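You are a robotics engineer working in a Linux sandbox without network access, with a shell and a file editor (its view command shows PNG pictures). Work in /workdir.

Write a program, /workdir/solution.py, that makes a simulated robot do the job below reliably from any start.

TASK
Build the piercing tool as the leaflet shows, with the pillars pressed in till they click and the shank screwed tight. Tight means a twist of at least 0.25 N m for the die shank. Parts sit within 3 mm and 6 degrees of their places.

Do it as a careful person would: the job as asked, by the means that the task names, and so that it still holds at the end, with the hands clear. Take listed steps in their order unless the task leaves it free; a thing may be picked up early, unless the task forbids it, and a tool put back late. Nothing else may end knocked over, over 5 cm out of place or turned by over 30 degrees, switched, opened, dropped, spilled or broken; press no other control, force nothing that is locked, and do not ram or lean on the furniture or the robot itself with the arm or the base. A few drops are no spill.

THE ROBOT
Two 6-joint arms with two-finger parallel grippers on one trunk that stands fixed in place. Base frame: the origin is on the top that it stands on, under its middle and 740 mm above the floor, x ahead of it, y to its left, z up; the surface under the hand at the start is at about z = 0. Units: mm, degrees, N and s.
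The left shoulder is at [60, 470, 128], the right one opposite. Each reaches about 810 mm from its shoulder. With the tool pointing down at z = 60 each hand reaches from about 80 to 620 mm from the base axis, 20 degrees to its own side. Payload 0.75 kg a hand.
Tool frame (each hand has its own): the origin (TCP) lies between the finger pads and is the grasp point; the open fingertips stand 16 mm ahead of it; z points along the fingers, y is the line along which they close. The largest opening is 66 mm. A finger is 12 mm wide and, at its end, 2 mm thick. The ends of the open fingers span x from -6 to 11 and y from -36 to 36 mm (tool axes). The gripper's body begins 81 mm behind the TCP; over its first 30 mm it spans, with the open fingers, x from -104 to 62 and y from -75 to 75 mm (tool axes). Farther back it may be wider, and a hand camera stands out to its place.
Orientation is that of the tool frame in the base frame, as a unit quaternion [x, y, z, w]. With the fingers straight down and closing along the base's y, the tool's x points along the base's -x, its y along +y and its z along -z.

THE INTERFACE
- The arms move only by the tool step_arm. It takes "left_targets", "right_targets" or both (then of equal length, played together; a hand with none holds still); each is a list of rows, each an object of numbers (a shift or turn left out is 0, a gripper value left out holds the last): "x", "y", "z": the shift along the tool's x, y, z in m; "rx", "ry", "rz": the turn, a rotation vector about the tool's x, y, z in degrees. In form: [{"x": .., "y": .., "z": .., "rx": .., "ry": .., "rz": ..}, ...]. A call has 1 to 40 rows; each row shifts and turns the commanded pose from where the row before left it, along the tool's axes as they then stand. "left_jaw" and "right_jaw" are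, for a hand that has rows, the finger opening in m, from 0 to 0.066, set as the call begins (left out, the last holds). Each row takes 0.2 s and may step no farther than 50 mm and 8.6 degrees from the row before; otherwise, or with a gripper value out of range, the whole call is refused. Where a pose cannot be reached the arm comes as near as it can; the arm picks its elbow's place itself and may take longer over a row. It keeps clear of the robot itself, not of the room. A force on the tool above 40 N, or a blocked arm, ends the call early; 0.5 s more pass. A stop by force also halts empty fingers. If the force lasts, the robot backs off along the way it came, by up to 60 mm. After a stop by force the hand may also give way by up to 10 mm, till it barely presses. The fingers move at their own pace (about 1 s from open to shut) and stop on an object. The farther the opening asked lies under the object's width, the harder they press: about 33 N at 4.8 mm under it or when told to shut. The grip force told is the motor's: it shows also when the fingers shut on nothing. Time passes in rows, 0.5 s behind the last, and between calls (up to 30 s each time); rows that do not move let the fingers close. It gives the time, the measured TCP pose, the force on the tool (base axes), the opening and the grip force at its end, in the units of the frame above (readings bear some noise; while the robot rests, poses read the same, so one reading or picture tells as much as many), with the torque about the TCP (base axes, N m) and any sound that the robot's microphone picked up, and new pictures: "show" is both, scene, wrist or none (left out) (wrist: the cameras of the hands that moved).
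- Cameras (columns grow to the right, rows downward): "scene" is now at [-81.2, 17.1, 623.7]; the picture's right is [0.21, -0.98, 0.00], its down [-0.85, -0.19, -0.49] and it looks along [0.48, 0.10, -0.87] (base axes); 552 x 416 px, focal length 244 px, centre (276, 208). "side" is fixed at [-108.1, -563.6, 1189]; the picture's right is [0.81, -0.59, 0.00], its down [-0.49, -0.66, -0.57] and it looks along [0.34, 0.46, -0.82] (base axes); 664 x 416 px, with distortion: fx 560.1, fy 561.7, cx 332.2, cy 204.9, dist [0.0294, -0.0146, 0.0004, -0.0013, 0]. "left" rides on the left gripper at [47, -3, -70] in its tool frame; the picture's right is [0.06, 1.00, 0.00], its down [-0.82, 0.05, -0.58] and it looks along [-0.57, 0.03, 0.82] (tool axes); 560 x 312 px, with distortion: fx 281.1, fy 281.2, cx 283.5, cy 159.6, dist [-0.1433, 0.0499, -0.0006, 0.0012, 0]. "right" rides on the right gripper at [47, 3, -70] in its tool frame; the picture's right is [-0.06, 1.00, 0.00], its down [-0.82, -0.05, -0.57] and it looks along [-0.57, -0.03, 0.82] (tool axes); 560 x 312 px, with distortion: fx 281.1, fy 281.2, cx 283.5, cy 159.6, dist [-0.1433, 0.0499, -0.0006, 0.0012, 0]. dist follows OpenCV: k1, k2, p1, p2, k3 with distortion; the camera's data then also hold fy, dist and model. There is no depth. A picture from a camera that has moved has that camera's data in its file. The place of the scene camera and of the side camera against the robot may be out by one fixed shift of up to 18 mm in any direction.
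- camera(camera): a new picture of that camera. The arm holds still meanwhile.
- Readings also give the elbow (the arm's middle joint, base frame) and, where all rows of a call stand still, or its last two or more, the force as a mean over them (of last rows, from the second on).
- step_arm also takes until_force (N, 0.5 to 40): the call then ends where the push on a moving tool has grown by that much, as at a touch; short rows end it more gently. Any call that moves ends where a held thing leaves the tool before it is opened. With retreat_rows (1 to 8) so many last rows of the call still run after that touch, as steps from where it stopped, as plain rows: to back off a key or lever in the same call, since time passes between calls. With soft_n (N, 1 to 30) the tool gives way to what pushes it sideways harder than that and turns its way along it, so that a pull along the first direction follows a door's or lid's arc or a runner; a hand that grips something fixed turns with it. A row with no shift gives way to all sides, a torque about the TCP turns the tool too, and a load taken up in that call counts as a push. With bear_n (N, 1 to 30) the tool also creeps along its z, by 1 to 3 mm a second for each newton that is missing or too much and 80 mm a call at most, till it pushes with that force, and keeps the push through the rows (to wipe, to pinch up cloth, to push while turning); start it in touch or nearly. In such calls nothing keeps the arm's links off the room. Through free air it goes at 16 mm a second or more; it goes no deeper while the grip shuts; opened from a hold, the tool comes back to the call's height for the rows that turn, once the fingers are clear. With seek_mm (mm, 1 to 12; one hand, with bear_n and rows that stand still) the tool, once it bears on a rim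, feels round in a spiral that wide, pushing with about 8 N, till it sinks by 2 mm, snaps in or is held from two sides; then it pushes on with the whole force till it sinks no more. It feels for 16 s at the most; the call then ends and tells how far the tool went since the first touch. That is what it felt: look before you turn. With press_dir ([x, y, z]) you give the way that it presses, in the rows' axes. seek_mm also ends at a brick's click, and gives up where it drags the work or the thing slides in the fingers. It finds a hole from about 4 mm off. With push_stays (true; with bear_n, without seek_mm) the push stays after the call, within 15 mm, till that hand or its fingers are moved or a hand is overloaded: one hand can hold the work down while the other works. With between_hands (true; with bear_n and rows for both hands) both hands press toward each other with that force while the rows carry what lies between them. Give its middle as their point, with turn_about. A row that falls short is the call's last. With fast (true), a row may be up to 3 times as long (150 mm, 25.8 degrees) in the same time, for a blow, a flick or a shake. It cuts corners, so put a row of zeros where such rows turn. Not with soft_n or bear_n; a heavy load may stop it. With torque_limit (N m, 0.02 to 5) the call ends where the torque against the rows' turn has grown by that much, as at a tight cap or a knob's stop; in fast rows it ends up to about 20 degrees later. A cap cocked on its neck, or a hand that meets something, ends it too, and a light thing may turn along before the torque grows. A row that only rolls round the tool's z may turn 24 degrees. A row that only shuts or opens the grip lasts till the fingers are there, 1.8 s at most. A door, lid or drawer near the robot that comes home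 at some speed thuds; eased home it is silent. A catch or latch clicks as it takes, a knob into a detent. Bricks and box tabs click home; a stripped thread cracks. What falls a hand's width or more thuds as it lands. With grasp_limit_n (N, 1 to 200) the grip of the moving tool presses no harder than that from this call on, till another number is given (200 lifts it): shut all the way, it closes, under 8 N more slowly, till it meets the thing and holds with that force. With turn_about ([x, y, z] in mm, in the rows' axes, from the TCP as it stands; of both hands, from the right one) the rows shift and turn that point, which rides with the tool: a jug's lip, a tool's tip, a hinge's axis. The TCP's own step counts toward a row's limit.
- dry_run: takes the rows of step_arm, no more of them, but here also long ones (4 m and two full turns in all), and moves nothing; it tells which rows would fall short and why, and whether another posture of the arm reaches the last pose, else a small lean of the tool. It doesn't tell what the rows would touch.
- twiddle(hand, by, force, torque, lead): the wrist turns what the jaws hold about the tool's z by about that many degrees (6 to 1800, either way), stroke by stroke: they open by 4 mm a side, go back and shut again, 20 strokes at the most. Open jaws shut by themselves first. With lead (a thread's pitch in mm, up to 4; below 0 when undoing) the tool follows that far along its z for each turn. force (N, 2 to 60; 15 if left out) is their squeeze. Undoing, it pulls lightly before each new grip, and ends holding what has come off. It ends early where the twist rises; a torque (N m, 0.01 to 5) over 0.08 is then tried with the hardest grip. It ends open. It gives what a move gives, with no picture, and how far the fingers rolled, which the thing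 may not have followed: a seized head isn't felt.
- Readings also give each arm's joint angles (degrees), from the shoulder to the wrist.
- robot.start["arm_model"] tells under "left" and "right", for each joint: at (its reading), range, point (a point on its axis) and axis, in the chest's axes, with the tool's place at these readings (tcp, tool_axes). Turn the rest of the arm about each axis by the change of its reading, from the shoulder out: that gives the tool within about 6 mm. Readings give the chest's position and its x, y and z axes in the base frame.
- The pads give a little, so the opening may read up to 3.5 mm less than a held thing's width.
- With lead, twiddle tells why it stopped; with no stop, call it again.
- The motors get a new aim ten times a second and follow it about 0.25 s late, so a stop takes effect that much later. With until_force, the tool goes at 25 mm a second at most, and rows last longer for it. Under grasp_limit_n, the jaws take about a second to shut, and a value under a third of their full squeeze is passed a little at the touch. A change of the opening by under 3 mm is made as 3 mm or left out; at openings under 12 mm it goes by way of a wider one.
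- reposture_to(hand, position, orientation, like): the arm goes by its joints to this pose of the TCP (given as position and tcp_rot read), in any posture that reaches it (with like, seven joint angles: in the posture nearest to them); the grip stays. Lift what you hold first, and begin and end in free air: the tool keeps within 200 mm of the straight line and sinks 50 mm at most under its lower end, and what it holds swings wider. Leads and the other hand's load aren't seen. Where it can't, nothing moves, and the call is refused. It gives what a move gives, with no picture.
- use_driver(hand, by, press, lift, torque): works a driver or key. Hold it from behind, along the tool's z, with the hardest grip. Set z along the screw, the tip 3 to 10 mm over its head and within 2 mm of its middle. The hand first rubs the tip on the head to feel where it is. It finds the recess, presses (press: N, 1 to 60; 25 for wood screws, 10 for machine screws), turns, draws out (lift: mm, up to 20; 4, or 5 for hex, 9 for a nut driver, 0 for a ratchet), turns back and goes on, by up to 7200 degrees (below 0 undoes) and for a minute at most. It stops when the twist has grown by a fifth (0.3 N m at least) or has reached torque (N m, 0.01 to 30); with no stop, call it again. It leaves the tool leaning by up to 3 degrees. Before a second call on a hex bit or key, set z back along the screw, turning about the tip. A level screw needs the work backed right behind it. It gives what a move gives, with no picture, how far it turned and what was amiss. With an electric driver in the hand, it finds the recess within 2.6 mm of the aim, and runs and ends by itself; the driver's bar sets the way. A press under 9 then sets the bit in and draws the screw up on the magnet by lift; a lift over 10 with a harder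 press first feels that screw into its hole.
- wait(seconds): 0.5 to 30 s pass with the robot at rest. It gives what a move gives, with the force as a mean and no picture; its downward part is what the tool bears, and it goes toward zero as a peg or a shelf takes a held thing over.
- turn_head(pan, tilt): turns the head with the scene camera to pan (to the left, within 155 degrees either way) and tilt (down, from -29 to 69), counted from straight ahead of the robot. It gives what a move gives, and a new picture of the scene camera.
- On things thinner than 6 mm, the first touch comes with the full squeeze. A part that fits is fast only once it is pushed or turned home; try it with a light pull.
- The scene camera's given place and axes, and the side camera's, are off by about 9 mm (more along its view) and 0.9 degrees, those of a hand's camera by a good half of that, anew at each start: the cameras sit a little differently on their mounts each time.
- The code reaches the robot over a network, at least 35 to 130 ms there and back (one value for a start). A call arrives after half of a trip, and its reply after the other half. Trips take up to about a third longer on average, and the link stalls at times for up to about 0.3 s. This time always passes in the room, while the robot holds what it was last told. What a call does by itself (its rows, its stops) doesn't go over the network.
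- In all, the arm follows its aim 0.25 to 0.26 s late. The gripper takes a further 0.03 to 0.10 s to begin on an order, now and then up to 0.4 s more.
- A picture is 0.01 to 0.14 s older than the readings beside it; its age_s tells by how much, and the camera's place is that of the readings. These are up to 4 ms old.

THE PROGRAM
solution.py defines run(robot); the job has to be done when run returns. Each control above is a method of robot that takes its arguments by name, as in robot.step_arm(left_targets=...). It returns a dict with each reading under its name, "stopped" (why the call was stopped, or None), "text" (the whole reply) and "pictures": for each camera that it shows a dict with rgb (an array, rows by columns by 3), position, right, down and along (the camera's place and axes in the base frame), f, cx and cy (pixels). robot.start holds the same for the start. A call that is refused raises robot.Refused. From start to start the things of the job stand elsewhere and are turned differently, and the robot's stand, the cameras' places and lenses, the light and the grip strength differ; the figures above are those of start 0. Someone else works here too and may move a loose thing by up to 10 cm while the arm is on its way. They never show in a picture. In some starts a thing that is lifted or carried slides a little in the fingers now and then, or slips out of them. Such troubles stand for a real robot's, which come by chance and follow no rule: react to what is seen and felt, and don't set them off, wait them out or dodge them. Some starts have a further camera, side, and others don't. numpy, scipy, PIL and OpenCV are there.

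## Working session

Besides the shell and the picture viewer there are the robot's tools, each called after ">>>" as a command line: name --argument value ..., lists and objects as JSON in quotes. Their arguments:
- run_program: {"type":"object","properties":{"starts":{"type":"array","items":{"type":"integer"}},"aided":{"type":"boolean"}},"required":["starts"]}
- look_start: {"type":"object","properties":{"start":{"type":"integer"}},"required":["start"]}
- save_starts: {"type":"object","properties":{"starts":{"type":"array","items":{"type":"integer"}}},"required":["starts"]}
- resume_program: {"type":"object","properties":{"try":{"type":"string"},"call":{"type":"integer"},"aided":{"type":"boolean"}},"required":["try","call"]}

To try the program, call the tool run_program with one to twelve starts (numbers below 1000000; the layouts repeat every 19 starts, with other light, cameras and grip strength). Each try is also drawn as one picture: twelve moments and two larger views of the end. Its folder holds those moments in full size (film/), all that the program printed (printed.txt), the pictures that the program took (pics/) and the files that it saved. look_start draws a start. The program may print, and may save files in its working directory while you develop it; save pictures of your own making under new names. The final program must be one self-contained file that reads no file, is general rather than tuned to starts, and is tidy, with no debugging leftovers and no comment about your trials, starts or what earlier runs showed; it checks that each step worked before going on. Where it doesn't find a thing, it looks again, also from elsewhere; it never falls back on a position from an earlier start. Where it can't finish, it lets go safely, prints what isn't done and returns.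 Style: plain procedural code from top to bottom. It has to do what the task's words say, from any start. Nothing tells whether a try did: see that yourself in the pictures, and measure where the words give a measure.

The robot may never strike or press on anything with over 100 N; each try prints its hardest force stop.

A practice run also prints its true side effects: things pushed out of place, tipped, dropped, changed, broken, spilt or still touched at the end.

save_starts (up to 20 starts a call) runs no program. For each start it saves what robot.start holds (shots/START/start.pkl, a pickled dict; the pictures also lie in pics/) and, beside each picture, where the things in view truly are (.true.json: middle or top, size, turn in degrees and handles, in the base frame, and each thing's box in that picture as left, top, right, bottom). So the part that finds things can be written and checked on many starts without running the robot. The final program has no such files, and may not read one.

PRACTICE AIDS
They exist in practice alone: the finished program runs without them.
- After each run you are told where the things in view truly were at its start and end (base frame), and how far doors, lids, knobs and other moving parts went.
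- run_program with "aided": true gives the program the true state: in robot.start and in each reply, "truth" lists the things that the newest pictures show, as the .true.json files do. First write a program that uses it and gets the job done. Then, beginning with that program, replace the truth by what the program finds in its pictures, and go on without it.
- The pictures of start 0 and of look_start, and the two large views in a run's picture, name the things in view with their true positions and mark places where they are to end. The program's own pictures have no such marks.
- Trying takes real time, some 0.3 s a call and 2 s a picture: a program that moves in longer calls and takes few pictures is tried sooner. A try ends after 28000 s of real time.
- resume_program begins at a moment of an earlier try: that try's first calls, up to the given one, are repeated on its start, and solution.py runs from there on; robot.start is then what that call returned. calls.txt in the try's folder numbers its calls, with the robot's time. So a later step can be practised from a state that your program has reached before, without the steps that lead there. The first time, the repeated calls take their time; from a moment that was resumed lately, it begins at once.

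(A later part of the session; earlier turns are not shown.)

```bash
cd /workdir; cat src/e_hands.py
```

```text
# ---------------------------------------------------------------- taking and leaving a part

LIGHT_GRIP, FULL_GRIP = 10, 200


def forget(part):
    for arm in world.arms:
        if arm.held is part:
            arm.held, arm.load = None, 0.0
    part.last_seen, part.pose, part.on, part.place = pose_of(part), None, None, None


def lose(part):
    forget(part)
    raise Trouble(f'the {part.name} is not where it was')


def look_at(arm, part):
    view = look(arm)
    if not is_good(part.fit):
        loosen(part, [2, 2, 0, 0, 0, 0])
        match(arm, view, [part])
    if part.fit is None or part.fit.share < 0.28:
        part.misses = MISSES
        raise Trouble(f'the {part.name} does not show where it was')


def check_grip(arm):
    if not -4.5 < arm.opening - arm.width < 2.5:
        lose(arm.held)


def look_in_hand(arm):
    look(arm)
    check_grip(arm)


def close_on(arm, part, goal, squeeze=FULL_GRIP):
    """Shuts the fingers on a part once the hand is at the goal."""
    glide(arm, lenient(arm, goal, GRIP_POINT), 2)
    settle(arm, goal, GRIP_POINT, 1.0)
    if part.kind.lying and part.kind.tips < 2:
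        glide(arm, lenient(arm, shift(z=-2) @ goal, GRIP_POINT), 2, push=1)
    relax(arm, 0, 4 if squeeze == FULL_GRIP else 8, grasp_limit_n=squeeze)
    hand_over(part, arm)
    arm.held, arm.width = part, part.kind.width
    loosen(part, [0.7, 0.7, 0.3, 1, 1, 0.1 if part.kind.round else 1])
    check_grip(arm)


def pick(arm, part, grip, squeeze=FULL_GRIP):
    shape = part.kind
    make_room(arm)
    for gap in (45, 14):
        goal = pose_of(part) @ grip @ shift(z=shape.tips - shape.height - gap)
        if within_reach(angles_for(arm, goal), 2) or gap == 14:
            travel(arm, goal, min(66, shape.width + (40 if gap > 14 else 14)))
            look_at(arm, part)
    glide(arm, pose_of(part) @ grip @ shift(z=-6), 6)
    look_at(arm, part)
    close_on(arm, part, pose_of(part) @ grip, squeeze)


def lift(arm, rise):
    part = arm.held
    spot, arm.load = Record(on=None, pose=upright(pose_of(part))), part.kind.mass
    draw_up(arm, spot, rise - 3, 13)
    may_have_slipped(part, 1, 0.3)
    look_in_hand(arm)
    if foot_of(part, spot)[Z] < rise - 10:
        raise Trouble(f'the {part.name} does not come free')


def foot_of(part, spot):
    return (inverse(pose_of(spot)) @ pose_of(part))[:3, 3]


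def holding_at(part, spot, x=0.0, y=0.0, z=0.0):
    """The hand's pose with the held part level and its foot at this point from the spot."""
    return pose_of(spot) @ shift(x, y, z) @ inverse(part.pose)


def move_foot(arm, spot, x, y, z, pace=2, **options):
    part = arm.held
    glide(arm, lenient(arm, holding_at(part, spot, x, y, z), part.pose[:3, 3]), pace, **options)
    check_grip(arm)


def let_go(arm, carrier):
    part = arm.held
    hand_over(part, carrier)
    arm.held, arm.load = None, 0.0
    relax(arm, min(66, arm.width + 9), 4)


def back_off(arm, way):
    """Draws the hand back along its fingers, as far as it reaches."""
    goals = hand_pose(arm) @ shift(z=-np.linspace(way, 0, 6))
    glide(arm, goals[within_reach(angles_for(arm, goals), -3).argmax()], 8)


def leave(arm, part):
    back_off(arm, max(25, part.kind.height - part.kind.tips + 12))


def set_down(arm, spot):
    """Stands the held part on the table."""
    part = arm.held
    travel(arm, holding_at(part, spot, z=14))
    look_in_hand(arm)
    move_foot(arm, spot, 0, 0, 4)
    for push in (0, 0.5, 1, 1.5, 2):
        foot = foot_of(part, spot)
        if foot[Z] > 0.5:
            move_foot(arm, spot, *foot[:2], -0.5, push=push)
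    let_go(arm, None)
    lay(part, pose_of(part), 1.5 + lean(spot.pose) / 10)
    leave(arm, part)
    look_at(arm, part)


def best_place(arm, part, grip, slant):
    """The least strain of standing the part on the table from a grip, and the place for it."""
    places = np.vstack([place @ about(Z, yaws_of(part.kind)) for place in free_places(part)])
    places = places @ shift(z=part.kind.radius * np.sin(np.radians(slant))) @ about(Y, slant)
    costs = strain(arm, places @ grip, part.kind.width + 9, 15, 25, obstacles(part))
    return costs.min(), Record(on=None, pose=places[costs.argmin()])


def put_aside(arm, slant=0.0):
    cost, spot = best_place(arm, arm.held, inverse(arm.held.pose), slant)
    if cost == np.inf:
        raise Trouble(f'there is no room for the {arm.held.name}')
    set_down(arm, spot)


# Tilts and yaws of the grips on a lying part in which the fingers point toward its foot.
SLANTS = [(44, 180), (50, 180), (-30, 0), (-36, 0)]


def stand_up(part):
    """Takes a lying part aslant and stands it on its foot, or first lays it where that is easier."""
    shape = part.kind
    standing = Record(kind=KINDS[part.name], name=part.name)
    places = np.vstack([place @ about(Z, (0, 180)) for place in free_places(part)])
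    poses, things = np.vstack([[pose_of(part)], places]), obstacles(part)
    ways = []
    for arm in world.arms:
        for tilt, yaw in SLANTS:
            grip = grip_pose(shape.tips, tilt, yaw)
            costs = strain(arm, poses @ grip, min(66, shape.width + 14), 15, shape.height + 12, things)
            ways.append((costs + best_place(arm, standing, inverse(shape.frame) @ grip, shape.rights)[0], arm, grip))
    later = np.min([costs[1:] for costs, _, _ in ways], 0)
    taking = ways_to_take(part, poses[0], 15)
    moves = [best_move(part, taking, ways_to_take(part, place, 15), 0.3) for place in places]
    relay = np.argmin([move.cost for move in moves] + later)
    costs, arm, grip = min(ways, key=lambda way: way[0][0])
    log('==== stand', part.name, arm.name, costs[0], moves[relay].cost, later[relay])
    if costs[0] < later[relay] + 0.3 * moves[relay].cost + 2 * DETOUR:
        pick(arm, part, grip)
        lift(arm, 15)
        part.kind = standing.kind
        put(part, arm, part.pose @ shape.frame, [0.5, 0.5, 0.8, 1.5, 1.5, 0.1])
        put_aside(arm, shape.rights)
    elif moves[relay].cost + later[relay] < np.inf:
        move = moves[relay]
        pick(move.arm, part, move.grip)
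        lift(move.arm, 15)
        set_down(move.arm, Record(on=None, pose=places[relay]))
    else:
        raise Trouble(f'no hand can take the {part.name} where it lies')


# ---------------------------------------------------------------- fitting a part

# Ever greater efforts on a part that binds: the push, and whether to twist or rock it too.
EFFORTS = [(1, False), (2.5, False), (2.5, True), (4, False), (4, True), (6, True), (8, True)]
HOPS = [(0, 0)] * 4 + [(0.9 * np.cos(angle), 0.9 * np.sin(angle)) for angle in np.arange(10) * 0.7 * np.pi]


def swing(spot):
    """Turns a spot to the other of its two headings."""
    spot.pose, spot.swing = spot.pose @ about(Z, spot.swing), -spot.swing


def work(arm, spot, way, push):
    """Moves the held part along its guide. Returns how far it went down."""
    part = arm.held
    foot = foot_of(part, spot)
    rock = abs(push) > 1 and not part.kind.round
    move_foot(arm, spot, *foot[:2] - np.clip(foot[:2], -1.2, 1.2), foot[Z] - way, 3,
              rows=10 if rock else 2, push=push, shake=0.8 * rock)
    return foot[Z] - foot_of(part, spot)[Z]


def sink(arm, spot, depth, efforts, stride):
    """Works the held part down to a height with so many of the efforts. Returns the height reached."""
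    effort = 0
    for _ in range(40):
        left = foot_of(arm.held, spot)[Z] - depth
        if left < 0.7 or effort >= (min(efforts, 3) if left < 2 else efforts):
            break
        push, turning = EFFORTS[effort]
        if turning:
            swing(spot)
        way = min(1.5 if effort else stride, left)
        gained = work(arm, spot, way, push)
        if gained > 0.6 * way + push / 3 - 0.4:
            effort = 0
        elif effort or gained < 0.5:
            effort += 1
        if turning:
            may_have_slipped(arm.held, 1.5, 0.5)
            look_in_hand(arm)
    return foot_of(arm.held, spot)[Z]


def draw_up(arm, spot, height, stride=8):
    """Draws the held part up to a height, pulling harder only while it stays behind."""
    pull = 1
    while pull < 9 and foot_of(arm.held, spot)[Z] < height:
        way = min(height + 1 - foot_of(arm.held, spot)[Z], stride)
        if work(arm, spot, -way, -pull) > -0.4 * way:
            pull *= 2


def land(arm, spot, aside, mouth):
    """Brings the held part's foot down to the mouth of its guide."""
    part = arm.held
    move_foot(arm, spot, *aside, mouth + 8, 4)
    look_in_hand(arm)
    move_foot(arm, spot, *aside, mouth + 4)
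    settle(arm, holding_at(part, spot, *aside, mouth + 4), part.pose[:3, 3], 0.7, 2)
    move_foot(arm, spot, *aside, mouth - 1, push=0)


def thread(arm, spot, mouth):
    """Sets the held part into its guide; where it lands on the rim, it hops and tries again."""
    part = arm.held
    for hop in HOPS:
        land(arm, spot, hop, mouth)
        if sink(arm, spot, mouth - 6, 3 if part.kind.round else 2, 2.5) < mouth - 0.9:
            sink(arm, spot, mouth - 6, 5, 2.5)
        may_have_slipped(part, 1.5, 0.3)
        look_in_hand(arm)
        if foot_of(part, spot)[Z] < mouth - 4 and lean(pose_of(part)) < 7:
            return
        draw_up(arm, spot, mouth + 2)
        swing(spot)
    raise Trouble(f'the {part.name} does not go on')


def lower(arm, spot, seat):
    """Lowers a threaded part toward its seat; where it catches, it comes up a little and tries again."""
    part = arm.held
    for hop in HOPS[2:8]:
        stride = 10 if foot_of(part, spot)[Z] > seat + 20 else 4
        height = sink(arm, spot, seat, 7, stride)
        if height < seat + 2:
            return
        draw_up(arm, spot, height + 2.5)
        may_have_slipped(part, 1.5, 0.5)
        look_in_hand(arm)
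        move_foot(arm, spot, *hop, height + 2)
    sink(arm, spot, seat, 2, 4)


def inspect(arm, part):
    """Looks at a part from two sides. Returns whether it was seen."""
    seen = 0
    for turn in (45, -45, 0, 90, -90):
        if seen < 2 and visit(arm, view_pose(arm, carry(pose_of(part), [(0, 0, 0.7 * part.kind.height)])[0], turn)):
            seen += is_good(part.fit)
    return seen > 0


def press(part, seat, most):
    """Presses the part's higher end down with the fingertips, ever harder, till it clicks or sits.

    A long part goes down only a little below its other end. Returns the arm that did it.
    """
    shape = part.kind
    top = shape.height if shape.round else shape.solids[0].high
    opening = 2 * shape.holes[0][2] + 2.5 if shape.round and shape.holes else 0
    other, end = sorted((shift(*side * shape.end) for side in BOTH), key=lambda end: (pose_of(part) @ end)[Z, 3])
    floor = seat if shape.round else max(seat, (pose_of(part) @ other)[Z, 3] - 5)
    table = strains(part, upright(pose_of(part) @ end), YAWS, top, opening, 20, 0)
    arm, tilt = min(table, key=lambda way: table[way].min() + (way[1] / 16) ** 2)
    if table[arm, tilt].min() == np.inf:
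        raise Trouble(f'no hand can press the {part.name}')
    grip = about(Z, YAWS[table[arm, tilt].argmin()]) @ shift(x=3 * (tilt > 0)) @ grip_pose(top, tilt, 0)
    make_room(arm)
    travel(arm, shift(z=18) @ upright(pose_of(part) @ end) @ grip, 30)
    look(arm)
    start = upright(pose_of(part) @ end) @ grip
    glide(arm, shift(z=5) @ start, 4, jaw=opening)
    settle(arm, shift(z=5) @ start, GRIP_POINT, 1.0)
    goal, push = shift(z=floor + grip[Z, 3] - start[Z, 3] - 0.5) @ start, 1
    world.sounds.clear()
    for _ in range(25):
        left = hand_pose(arm)[Z, 3] - goal[Z, 3]
        if push > most or world.sounds or left < 0.5 and floor > seat + 1:
            break
        if not glide(arm, lenient(arm, shift(z=max(left - 3, 0)) @ goal, GRIP_POINT), 2, rows=4, push=push):
            break
        gained = left - (hand_pose(arm)[Z, 3] - goal[Z, 3])
        if left < 1 or gained < (2 if push + 4 <= most else 0.15):
            push += 4
    relax(arm)
    sunk = start[Z, 3] - max(hand_pose(arm)[Z, 3], goal[Z, 3] + 0.5)
    part.pose = part.pose @ shift(z=-sunk if shape.round else -sunk / 2)
    loosen(part, [0.2, 0.2, 1.2 if shape.round else 1 + abs(sunk) / 2, 2, 2, 0])
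    glide(arm, shift(z=max(start[Z, 3] - goal[Z, 3], 0) + 18) @ goal, 5)
    return arm


# ---------------------------------------------------------------- screwing

PITCH = 1.5
TIGHT = 0.42   # N m, with a margin for the wrist's friction
CREEP = 1.1    # the last of the thread, which is turned slowly


def plan_strokes(part, axis):
    """The arm, the tilt and the run of yaws, clockwise, with which a hand can turn the part best."""
    best = (-np.inf,)
    table = strains(part, axis, YAWS, part.kind.tips, part.kind.width + 10, 16, 0)
    for (arm, tilt), costs in table.items():
        spins = angles_for(arm, axis @ grip_pose(part.kind.tips, tilt, YAWS))[:, 5]
        for first in range(24):
            count = 0
            while (count < 17 and costs[(first - count) % 24] < 4
                   and (count == 0 or abs(spins[(first - count) % 24] - spins[(first - count + 1) % 24]) < 60)):
                count += 1
            score = count - tilt / 2 - np.mean([costs[(first - n) % 24] for n in range(max(count, 1))])
            if count > 3 and score > best[0]:
                best = score, arm, tilt, 15.0 * first, 15.0 * (first - count + 1)
    if len(best) == 1:
        raise Trouble(f'no hand can turn the {part.name}')
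    return best[1:]


def orbit(arm, axis, tilt, start, end, slow=False, **options):
    """Swings the hand round a vertical axis from one yaw to another. Returns the yaw reached."""
    way = abs(end - start)
    yaws = np.linspace(start, end, int(way) + 3)[1:] if slow else start + (end - start) * eased(int(way / 6) + 3)
    path = angles_for(arm, axis @ grip_pose(0, tilt, yaws))
    return end if drive(arm, path, **options) else yaws[length(path - arm.angles).argmin()]


def tighten(arm, axis, tilt, yaw, end):
    """Turns on slowly with a firm grip, and by small steps where the twist rises. Returns the yaw reached."""
    relax(arm, 0, 5, grasp_limit_n=FULL_GRIP)
    wary = 0
    while yaw > end and arm.torque[Z] < TIGHT:
        wary = 3 if arm.torque[Z] > 0.17 else wary - 1
        step = np.degrees((TIGHT - max(arm.torque[Z], 0)) / STIFFNESS[5]) if wary > 0 else min(30, yaw - end)
        goal = yaw - max(step, 0.5)
        yaw = orbit(arm, axis, tilt, yaw, goal, True, push=1, **({} if wary > 0 else {'torque_limit': 0.12}))
        wary = 5 if yaw > goal else wary
        log('   tighten %.1f' % yaw, arm.angles[5].round(2), arm.torque, truth_of('shank'))
        check_grip(arm)
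    return yaw


def screw(part, plate, seat):
    """Runs the shank down with a light grip, and turns the last of the thread with a firm one."""
    tips = part.kind.tips
    arm, tilt, start, end = plan_strokes(part, pose_of(plate) @ shift(z=seat))
    grip = pose_of(plate) @ grip_pose(foot_of(part, plate)[Z] + tips, tilt, start)
    pick(arm, part, inverse(pose_of(part)) @ grip, LIGHT_GRIP)
    for _ in range(int(3600 / (start - end))):
        height, yaw, tight = foot_of(part, plate)[Z], start, False
        free = min(start - end, (height - seat - CREEP) * 360 / PITCH)
        axis = pose_of(plate) @ shift(z=max(height - 0.5, seat) + tips + 0.5)
        if free > 20:
            yaw = orbit(arm, axis, tilt, start, start - free, push=1, torque_limit=0.2)
        if yaw > end + 10:
            yaw = tighten(arm, axis, tilt, yaw, end)
            tight = arm.torque[Z] >= TIGHT
        let_go(arm, plate)
        put(part, plate, shift(z=max(height - PITCH * (start - yaw) / 360, seat)), [0.4, 0.4, 1.0, 1, 1, 0.1])
        look_at(arm, part)
        log('stroke', tilt, start - yaw, 'h %.1f %.1f' % (height, foot_of(part, plate)[Z]), truth_of('shank'), truth_of('plate'))
        if tight:
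            leave(arm, part)
            return arm
        axis = pose_of(plate) @ shift(z=foot_of(part, plate)[Z] + tips + 0.5)
        orbit(arm, shift(z=0.5) @ axis, tilt, yaw, start)
        look_at(arm, part)
        close_on(arm, part, axis @ grip_pose(0, tilt, start), LIGHT_GRIP)
    let_go(arm, plate)
    raise Trouble('the shank does not get tight')
```

```bash
cd /workdir; cat src/f_job.py src/d_find.py
```

```text
# ---------------------------------------------------------------- the job

def step(name, places, guide, seat, mouth, clear=0.0, drop=0.0, most=18, binds=False):
    """Heights are those of the part's foot: `mouth` where it meets its guide, `seat` at home.

    `clear` is the height of anything taller that it has to pass. Where the fingers cannot
    follow all the way, they let go `drop` above the seat. It may be pressed with `most` N.
    A part that `binds` is only set on its guide by hand, and then pressed home.
    """
    return Record(name=name, places=places, guide=guide, seat=seat, mouth=mouth,
                  clear=max(clear, mouth), drop=drop, most=most, binds=binds)


def twins(x, y):
    return [(x, y), (-x, -y)]


STEPS = [step('dowel', twins(32, 12), 'shoe', 10, 24),
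         step('block', [(0, 0)], 'shoe', 24, 60, most=26),
         step('button', twins(15, 0), 'block', 24, 40, drop=2),
         step('bridge', [(0, 0)], 'shoe', 40, 52, most=26),
         step('pillar', twins(64, 0), 'shoe', 4, 24, drop=3, most=34),
         step('spring', twins(64, 0), 'shoe', 24, 104),
         step('bush', twins(64, 0), 'shoe', 64, 104),
         step('plate', [(0, 0)], 'shoe', 69, 87, clear=104, most=30, binds=True),
         step('punch', twins(15, 0), 'plate', 51, 81, drop=2),
         step('shank', [(0, 0)], 'plate', 89, 103, drop=6.5)]
SEATS = {task.name: task.seat for task in STEPS}


def home_for(task, place):
    """The frame at table level under a place of the tool, which rides with the part that guides."""
    guide = named(task.guide)[0]
    flipped = pose_of(guide)[:3, X] @ pose_of(world.shoe)[:3, X] < 0
    return Record(on=guide, place=place, pose=about(Z, 180 * flipped) @ shift(*place, -SEATS.get(guide.name, 0)))


def open_places(task):
    return [place for place in task.places if all(part.place != place for part in named(task.name))]


def way_out(task, part):
    """How far a part has to be lifted to be free."""
    if on_tool(part):
        return max(15, task.clear + 12 - pose_of(part)[Z, 3])
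    return 26 if part.on is world.rack else 15


def next_move(task):
    """The first move of the best way to share the loose parts out among the open places."""
    parts = [part for part in named(task.name) if part.place is None]
    parts = [part for part in parts if on_tool(part)] or parts
    low = task.seat + task.drop
    moves = [[plan_move(part, way_out(task, part), Record(on=home_for(task, place), pose=shift(z=low)),
                        task.clear + 12 - low) for part in parts] for place in open_places(task)]
    shares = [[row[(first + number) % len(parts)] for number, row in enumerate(moves)]
              for first in range(len(parts))]
    share = min(shares, key=lambda share: sum(min(move.total, 100) for move in share))
    move = min(share, key=lambda move: move.total)
    if move.total == np.inf:
        raise Trouble(f'no hand can take the {task.name} to its place')
    return move


def look_at_tool(arm):
    look_in_hand(arm)
    if world.shoe.fit is not None and not any(is_good(part.fit) for part in placed_parts() if on_tool(part)):
        world.shoe.misses = MISSES
        raise Trouble('the die shoe does not show where it was')


def release(arm, task, spot):
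    """Lets go of a part on its guide, where it may yet sink to its seat."""
    part, guide = arm.held, spot.on.on
    fall = max(foot_of(part, spot)[Z] - task.seat, 0) if part.name != 'shank' else 0
    pose = spot.on.pose @ spot.pose @ shift(z=max(foot_of(part, spot)[Z] - fall / 2, task.seat))
    let_go(arm, guide)
    put(part, guide, pose, [0.4, 0.4, 1.2 + fall / 3, 2.5, 2.5, 0.5])
    leave(arm, part)


def is_seated(task, part, home):
    foot, slant = foot_of(part, home), lean(inverse(pose_of(home)) @ pose_of(part))
    high = foot[Z] - task.seat + length(part.kind.end) * np.radians(slant)
    return length(foot[:2]) < 2.4 and slant < 4.5 and high < 1.8


def check_on_guide(arm, task, part, home):
    """Finds out how far a part has gone down its guide, and returns its height."""
    if not inspect(arm, part):
        loosen(part, [0.5, 0.5, (task.mouth - task.seat) / 2, 3, 3, 0])
        if not inspect(arm, part):
            lose(part)
    part.pose = part.pose @ shift(z=max(task.seat - 1 - foot_of(part, home)[Z], 0))
    log('seat', part.name, foot_of(part, home), true_on_shoe(part))
    return foot_of(part, home)[Z]


def make_sure(arm, task, part, home):
    """Checks that a part sits, and presses it home if it does not or if it has yet to click."""
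    clicked = part.name != 'pillar' or 'snap' in world.sounds and 'pop' not in world.sounds
    lowest, idle = np.inf, 0
    while True:
        height = check_on_guide(arm, task, part, home)
        if clicked and is_seated(task, part, home):
            return
        idle += height > lowest - 0.5
        lowest = min(lowest, height)
        if idle == 2 or height > task.mouth + (2 if task.binds else -3):
            raise Trouble(f'the {part.name} does not sit')
        arm = press(part, pose_of(home)[Z, 3] + task.seat, task.most)
        log('pressed', world.sounds)
        clicked = clicked or 'snap' in world.sounds


def fit(arm, task, spot):
    part, home = arm.held, spot.on
    travel(arm, holding_at(part, spot, z=task.clear + 14))
    look_at_tool(arm)
    world.sounds.clear()
    if task.binds:
        land(arm, spot, (0, 0), task.mouth)
        sink(arm, spot, task.seat, 2, 3)
    else:
        thread(arm, spot, task.mouth)
        log('threaded')
        lower(arm, spot, task.seat + task.drop)
    release(arm, task, spot)
    if part.name == 'shank':
        check_on_guide(arm, task, part, home)
    else:
        make_sure(arm, task, part, home)
        part.place = home.place


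def screw_down(task, part):
    home = home_for(task, task.places[0])
    snapshot('screw')
    arm = screw(part, home.on, task.seat - SEATS[task.guide])
    check_on_guide(arm, task, part, home)
    if not is_seated(task, part, home):
        raise Trouble('the shank does not sit')
    part.place = home.place


def advance(task):
    """Takes one part to an open place, or else to where the other hand can go on with it."""
    move = next_move(task)
    arm, part, rise = move.arm, move.part, way_out(task, move.part)
    log('====', task.name, arm.name, '%.0f' % (180 - lean(move.grip)), '%.1f' % move.cost, 'relay' if move.spot.on is None else '', 't', world.reply['time'])
    pick(arm, part, move.grip)
    lift(arm, rise)
    if move.spot.on is None:
        set_down(arm, Record(on=None, pose=move.spot.pose @ about(Z, move.turn)))
    else:
        fit(arm, task, Record(on=move.spot.on, pose=about(Z, move.turn), swing=move.swing))


def take_stock():
    """Looks closely at loose parts that have failed to show, and searches for those that are gone."""
    for part in world.parts:
        if is_known(part) and part.misses >= MISSES and part.place is None:
            log('DOUBT', part.name)
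            if not inspect(nearer_arm(pose_of(part)[:3, 3]), part):
                forget(part)
    search()


def succeeds(action, *arguments):
    try:
        action(*arguments)
    except world.failures as trouble:
        log('FAILED', action.__name__, trouble)
        return False
    return True


def free_hand(arm, task):
    """Stands what the hand holds on the table; what is on its guide, it leaves there."""
    part = arm.held
    if part is not None:
        foot = (inverse(pose_of(world.shoe)) @ pose_of(part))[:3, 3]
        over_tool = (abs(foot[:2]) < world.shoe.kind.solids[0].half).all()
        if not (over_tool and foot[Z] < task.mouth - 4):
            succeeds(lift, arm, max(10, over_tool * (task.clear + 12 - foot[Z])))
            for _ in range(2):
                if arm.held is not None:
                    succeeds(put_aside, arm)
        if arm.held is not None:
            let_go(arm, world.shoe if over_tool else None)
            loosen(part, [1, 1, 4, 3, 3, 1])
            part.misses = MISSES
    if hand_pose(arm)[Z, 3] < 150:
        relax(arm, min(66, arm.opening + 8), 4)
        succeeds(back_off, arm, 40)


def carry_out(task):
    """Repeats a step of the leaflet till its parts sit, and clears up after each mishap."""
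    mishaps = 0
    while open_places(task):
        try:
            snapshot(task.name)
            take_stock()
            shank = named('shank')[0]
            fallen = [part for part in named(task.name) if part.kind.lying]
            if fallen:
                stand_up(fallen[0])
            elif on_tool(shank) and pose_of(shank)[Z, 3] < task.mouth - 3:
                screw_down(task, shank)
            else:
                advance(task)
        except world.failures as trouble:
            log('TROUBLE', trouble)
            for arm in world.arms:
                free_hand(arm, task)
            mishaps += 1
            if mishaps > 6:
                raise


def get_ready():
    for arm in world.arms:
        arm.camera = find_fingers(arm, world.robot.start['pictures'][arm.name])
        take_aim(arm)
    for arm in world.arms:
        park(arm)


def run(robot):
    set_up(robot)
    try:
        get_ready()
        for task in STEPS:
            carry_out(task)
    except world.failures as trouble:
        left = [task.name for task in STEPS if open_places(task)]
        print(f'Stopped because {trouble}. Not fitted: {", ".join(left)}.')
    for arm in world.arms:
        try:
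            park(arm)
        except world.failures as trouble:
            print(f'Not parked: {trouble}.')


# ---------------------------------------------------------------- finding the parts

LEAFLET_SLOPE = 0.35
STANDS = [(340, 130), (210, 170), (130, 240), (90, 330), (210, 340), (350, 300), (170, 470), (370, 470)]


def hues(view):
    light = np.log(view.image)
    return light[..., [0, 2]] - light[..., [1]]


def table_hue(shots):
    """The commonest hue in these pictures."""
    found = np.vstack([hues(shot.view)[shot.view.free > 0][::20] for shot in shots])
    hue = np.median(found, 0)
    for spread in (0.15, 0.08, 0.04):
        hue = found[length(found - hue) < spread].mean(0)
    return hue


def recall(shot):
    """Puts the arm's model back to the moment of a picture. Returns the camera's pose."""
    shot.arm.angles = shot.angles
    forget_local_error(shot.arm)
    return hand_pose(shot.arm) @ shot.arm.camera


def outlines(view, camera, margin):
    """The pixels that the known parts cover, with a margin in pixels."""
    mask = np.zeros_like(view.free)
    for part in placed_parts():
        points = carry(inverse(camera) @ pose_of(part), surface_of(part.kind))
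        if points[:, Z].min() > 20:
            cv2.fillConvexPoly(mask, cv2.convexHull(project(view, points).round().astype(np.int32)), 1)
    return cv2.dilate(mask, np.ones((2 * margin + 1,) * 2, np.uint8))


def from_above(view, camera, image, z):
    """A one-channel image laid out on the table's cells as if all of it lay at that height."""
    points = carry(inverse(camera) @ shift(z=z), TABLE)
    pixels = project(view, points)
    return sample(image, pixels) * (in_sight(view, pixels) & (length(points[..., :2]) < 1.5 * points[..., Z]))


def stencil(half, yaw):
    """Weighs a turned rectangle, or a disc, against the band around it."""
    reach = np.arange(-int(length(half) / CELL) - 6, int(length(half) / CELL) + 7) * CELL
    points = np.stack(np.meshgrid(reach, reach), -1) @ about(Z, yaw)[:2, :2]
    outside = length(points) - half[0] if len(half) == 1 else (abs(points) - half).max(-1)
    inner, band = outside <= 0, (outside > 6) & (outside < 15)
    return (inner / inner.sum() - band / band.sum()).astype(np.float32)


def sightings(shot, shape, near):
    """Places where a patch of the part's hue has about its outline."""
    camera, view = recall(shot), shot.view
    like = np.clip(1.3 - 1.3 * length(hues(view) - shot.arm.table_hue - shape.hue) / length(shape.hue), 0, 1)
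    like = like.astype(np.float32) * (1 - outlines(view, camera, 2))
    patch = from_above(view, camera, like, shape.middle[Z])
    yaws = [0] if shape.round else range(0, 180, 9)
    scores = np.array([cv2.filter2D(patch, -1, stencil(shape.patch, yaw)) for yaw in yaws])
    best = scores.max(0)
    if near is not None:
        best[length(TABLE - near) > 150] = 0
    peaks = np.argwhere((best > 0.2) & (best == cv2.dilate(best, np.ones((11, 11), np.uint8))))
    return [Record(strength=best[i, j], shot=shot, shape=shape, place=TABLE[i, j],
                   yaw=yaws[scores[:, i, j].argmax()], score=0.0) for i, j in peaks]


def beliefs():
    return (world.doubt.copy(), [(arm.errors.copy(), arm.last_look) for arm in world.arms],
            [(part.kind, part.pose) for part in world.parts])


def believe(doubt, arms, parts):
    world.doubt = doubt.copy()
    for arm, (errors, last_look) in zip(world.arms, arms):
        arm.errors, arm.last_look = errors.copy(), last_look
    for part, (shape, pose) in zip(world.parts, parts):
        part.kind, part.pose = shape, pose


def try_place(part, sighting, stance, shots):
    """Supposes that the part is where one picture shows a patch. Returns how well all bear it out.

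    `stance` turns the part on that patch; if it also raises it, the part rests on something else.
    """
    part.kind, first, propped = sighting.shape, sighting.shot, stance[Z, 3] > 0
    pose = shift(*sighting.place) @ about(Z, sighting.yaw) @ stance @ shift(x=-part.kind.middle[X])
    eye = (inverse(pose) @ recall(first))[:3, 3]
    lay(part, pose, 4)
    part.pose = pose
    loosen(part, [100, 100, 8 * propped, 6 * propped * (not part.kind.lying), 6 * propped, 0])
    slope = slope_of(part) - adjoint(inverse(pose) @ hand_pose(first.arm)) @ slope_of(first.arm)
    slope = np.linalg.svd(eye[None])[2][1:] @ slope[:3]
    learn(slope, slope @ world.doubt @ slope.T, np.zeros(2), (9 if propped else 4) ** 2 * np.eye(2))
    fits = []
    for shot in [first] + [shot for shot in shots if shot is not first]:
        recall(shot)
        match(shot.arm, shot.view, [part])
        if shot is first and not (is_good(part.fit) and part.fit.share > 0.5):
            return 0.0 if part.fit is None else min(part.fit.share, 0.5) / 2
        if part.fit is not None:
            fits.append((part.fit.share, part.fit.count, is_good(part.fit)))
    shares, counts, good = np.array(fits).T
    score = shares @ counts / (counts.sum() + 15)
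    if part.last_seen is not None:
        room = clearance(pose_of(part)[None], surface_of(part.kind), 0, obstacles(part))[0]
        score -= 0.15 * (from_clutter(pose_of(part)[:3, 3]) < CELL) + 0.3 * (room < -4) + 0.03 * propped
    return score if good.sum() > 1 else min(score, 0.5)


def postures(part):
    """A part rests upright at first; one that has gone missing may lie on its side."""
    fallen = part.name in FALLEN and part.last_seen is not None
    return [KINDS[part.name]] + ([FALLEN[part.name]] if fallen else [])


def stances(part, sighting, propped):
    """How a part may be turned on a patch, flat or `propped`; of the upright ones only the rack's ends differ."""
    shape = sighting.shape
    if shape.lying:
        turns = range(0, 360, 180 if shape.patch[X] > 2 * shape.patch[Y] else 45)
    elif part.last_seen is not None:
        turns = [180 * (about(Z, sighting.yaw)[:3, X] @ part.last_seen[:3, X] < 0)]
    else:
        turns = [0, 180] if part is world.rack else [0]
    if not propped:
        return about(Z, turns)
    axes = () if shape.round else (Y,) if shape.lying else (X, Y)
    slants = [shift(z=18)] + [shift(z=12) @ about(axis, side * 16) for axis in axes for side in BOTH]
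    return [about(Z, turn) @ slant for turn in turns for slant in slants]


def weigh(part, sighting, shots, propped):
    """Notes how well the pictures bear out a sighting at best, and what would follow from it."""
    before = beliefs()
    for stance in stances(part, sighting, propped):
        score = try_place(part, sighting, stance, shots)
        if score > sighting.score:
            sighting.score, sighting.beliefs = score, beliefs()
        believe(*before)
    take_in(world.reply)


def candidates(part, shots, near=None):
    """The sightings that may be the part, the likeliest first."""
    seen = [one for shape in postures(part) for shot in shots for one in sightings(shot, shape, near)]
    tried = []
    for one in sorted(seen, key=lambda one: -one.strength):
        again = sum(other.shape is one.shape and length(one.place - other.place) < 15 for other in tried)
        elsewhere = any(other.score > 0.65 and length(one.place - other.place) > 25 for other in tried)
        if len(tried) < 120 and again < 3 and not elsewhere:
            tried.append(one)
            weigh(part, one, shots, False)
    if part.last_seen is not None and all(one.score < 0.6 for one in tried):
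        for one in sorted(tried, key=lambda one: length(one.place - part.last_seen[:3, 3]) / 400 - one.score)[:6]:
            weigh(part, one, shots, True)
    return sorted(tried, key=lambda one: -one.score)


def find(part, shots, near=None):
    """Gives the part the place that the pictures bear out best, if any is good enough."""
    for best in candidates(part, shots, near)[:1]:
        if best.score > 0.55:
            believe(*best.beliefs)


def map_clutter(shots):
    """Maps how far each point between the shoulders is from whatever else stands on the table.

    Space is empty where a camera sees the bare table through it. What is tall and wide is
    a leaflet, which leans back; the rest is taken to be no higher than a hand is wide.
    """
    seen = np.zeros(TABLE.shape[:2], bool)
    empty = np.zeros((LEVELS,) + seen.shape, bool)
    heights = LEVEL * np.arange(LEVELS)[:, None, None]
    for shot in shots:
        camera, view = recall(shot), shot.view
        bare = (length(hues(view) - shot.arm.table_hue) < 0.085).astype(np.uint8)
        bare = cv2.morphologyEx(bare, cv2.MORPH_OPEN, np.ones((7, 7), np.uint8))
        seen |= from_above(view, camera, 1 - outlines(view, camera, 10), 0) > 0
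        for level in range(LEVELS):
            empty[level] |= from_above(view, camera, bare, level * LEVEL) > 0
    ground = ndimage.binary_opening(seen & ~empty[0] & (abs(TABLE[..., Y]) < 500), iterations=2)
    solid = np.logical_and.accumulate(ground & ~empty)
    leaflets = ndimage.binary_opening(solid[-1] & (TABLE[..., X] > 300), np.ones((15, 8)))
    leaflets = ndimage.binary_closing(np.logical_or.accumulate(leaflets, 1), np.ones((35, 1)))
    solid[1:] |= solid[:-1].copy()
    solid = solid & (heights <= 90) & ~leaflets | (CELL * np.cumsum(leaflets, 1) > LEAFLET_SLOPE * heights)
    solid[0, 0, 0] = True
    world.room = ndimage.distance_transform_edt(~solid, sampling=(LEVEL, CELL, CELL)).astype(np.float32)
    take_in(world.reply)


def visit(arm, pose):
    """Takes a picture from a pose. Returns None if the hand cannot get there."""
    make_room(arm)
    if pose is None or not can_stand(arm, pose):
        return None
    try:
        travel(arm, pose, 66)
    except Trouble:
        return None
    return Record(arm=arm, view=look(arm), angles=arm.angles)


def nearer_arm(point):
    return min(world.arms, key=lambda arm: length(point[:2] - arm.shoulder[:2, 3]))


def locate(part, shots):
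    """Finds a part in closer pictures of whatever looks like it in these."""
    looked = []
    for one in candidates(part, shots):
        if part.pose is None and len(looked) < 4 and all(length(one.place - other) > 25 for other in looked):
            looked.append(one.place)
            arm, closer = nearer_arm(one.place), [one.shot]
            for turn in (35, -35, 0, 70, -70):
                if len(closer) < 4:
                    shot = visit(arm, view_pose(arm, one.place + [0, 0, 15 + one.shape.middle[Z]], turn))
                    closer += [shot] if shot else []
            find(part, closer, one.place)


def survey(height, turn, near=None):
    """Pictures of the whole table, or those three that show most of what is round a point."""
    stands = [(arm, over(arm, x, y * arm.side, height, -12, turn)) for arm in world.arms for x, y in STANDS]
    if near is not None:
        ranks = np.argsort([length(carry(pose, [(-50, 0, 0)])[0, :2] - near[:2]) for _, pose in stands])
        stands = [stands[number] for number in sorted(ranks[:3])]
    return [shot for shot in (visit(*stand) for stand in stands) if shot]


def missing_parts():
    return [part for part in world.parts if part.pose is None]


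def search():
    """Finds every part whose place is not known: round its last place, then all over the table."""
    for part in missing_parts():
        if part.last_seen is not None:
            locate(part, survey(200, 0, part.last_seen[:3, 3]))
    for height, turn in ((220, 0), (190, 20), (160, -20)):
        if missing_parts():
            shots = survey(height, turn)
            if world.room is None:
                for arm in world.arms:
                    arm.table_hue = table_hue([shot for shot in shots if shot.arm is arm])
                for part in missing_parts():
                    find(part, shots)
                map_clutter(shots)
            for part in missing_parts():
                locate(part, shots)
                if part.pose is not None:
                    map_clutter(shots)
    if missing_parts():
        raise Trouble(f'the {missing_parts()[0].name} is nowhere to be seen')
```

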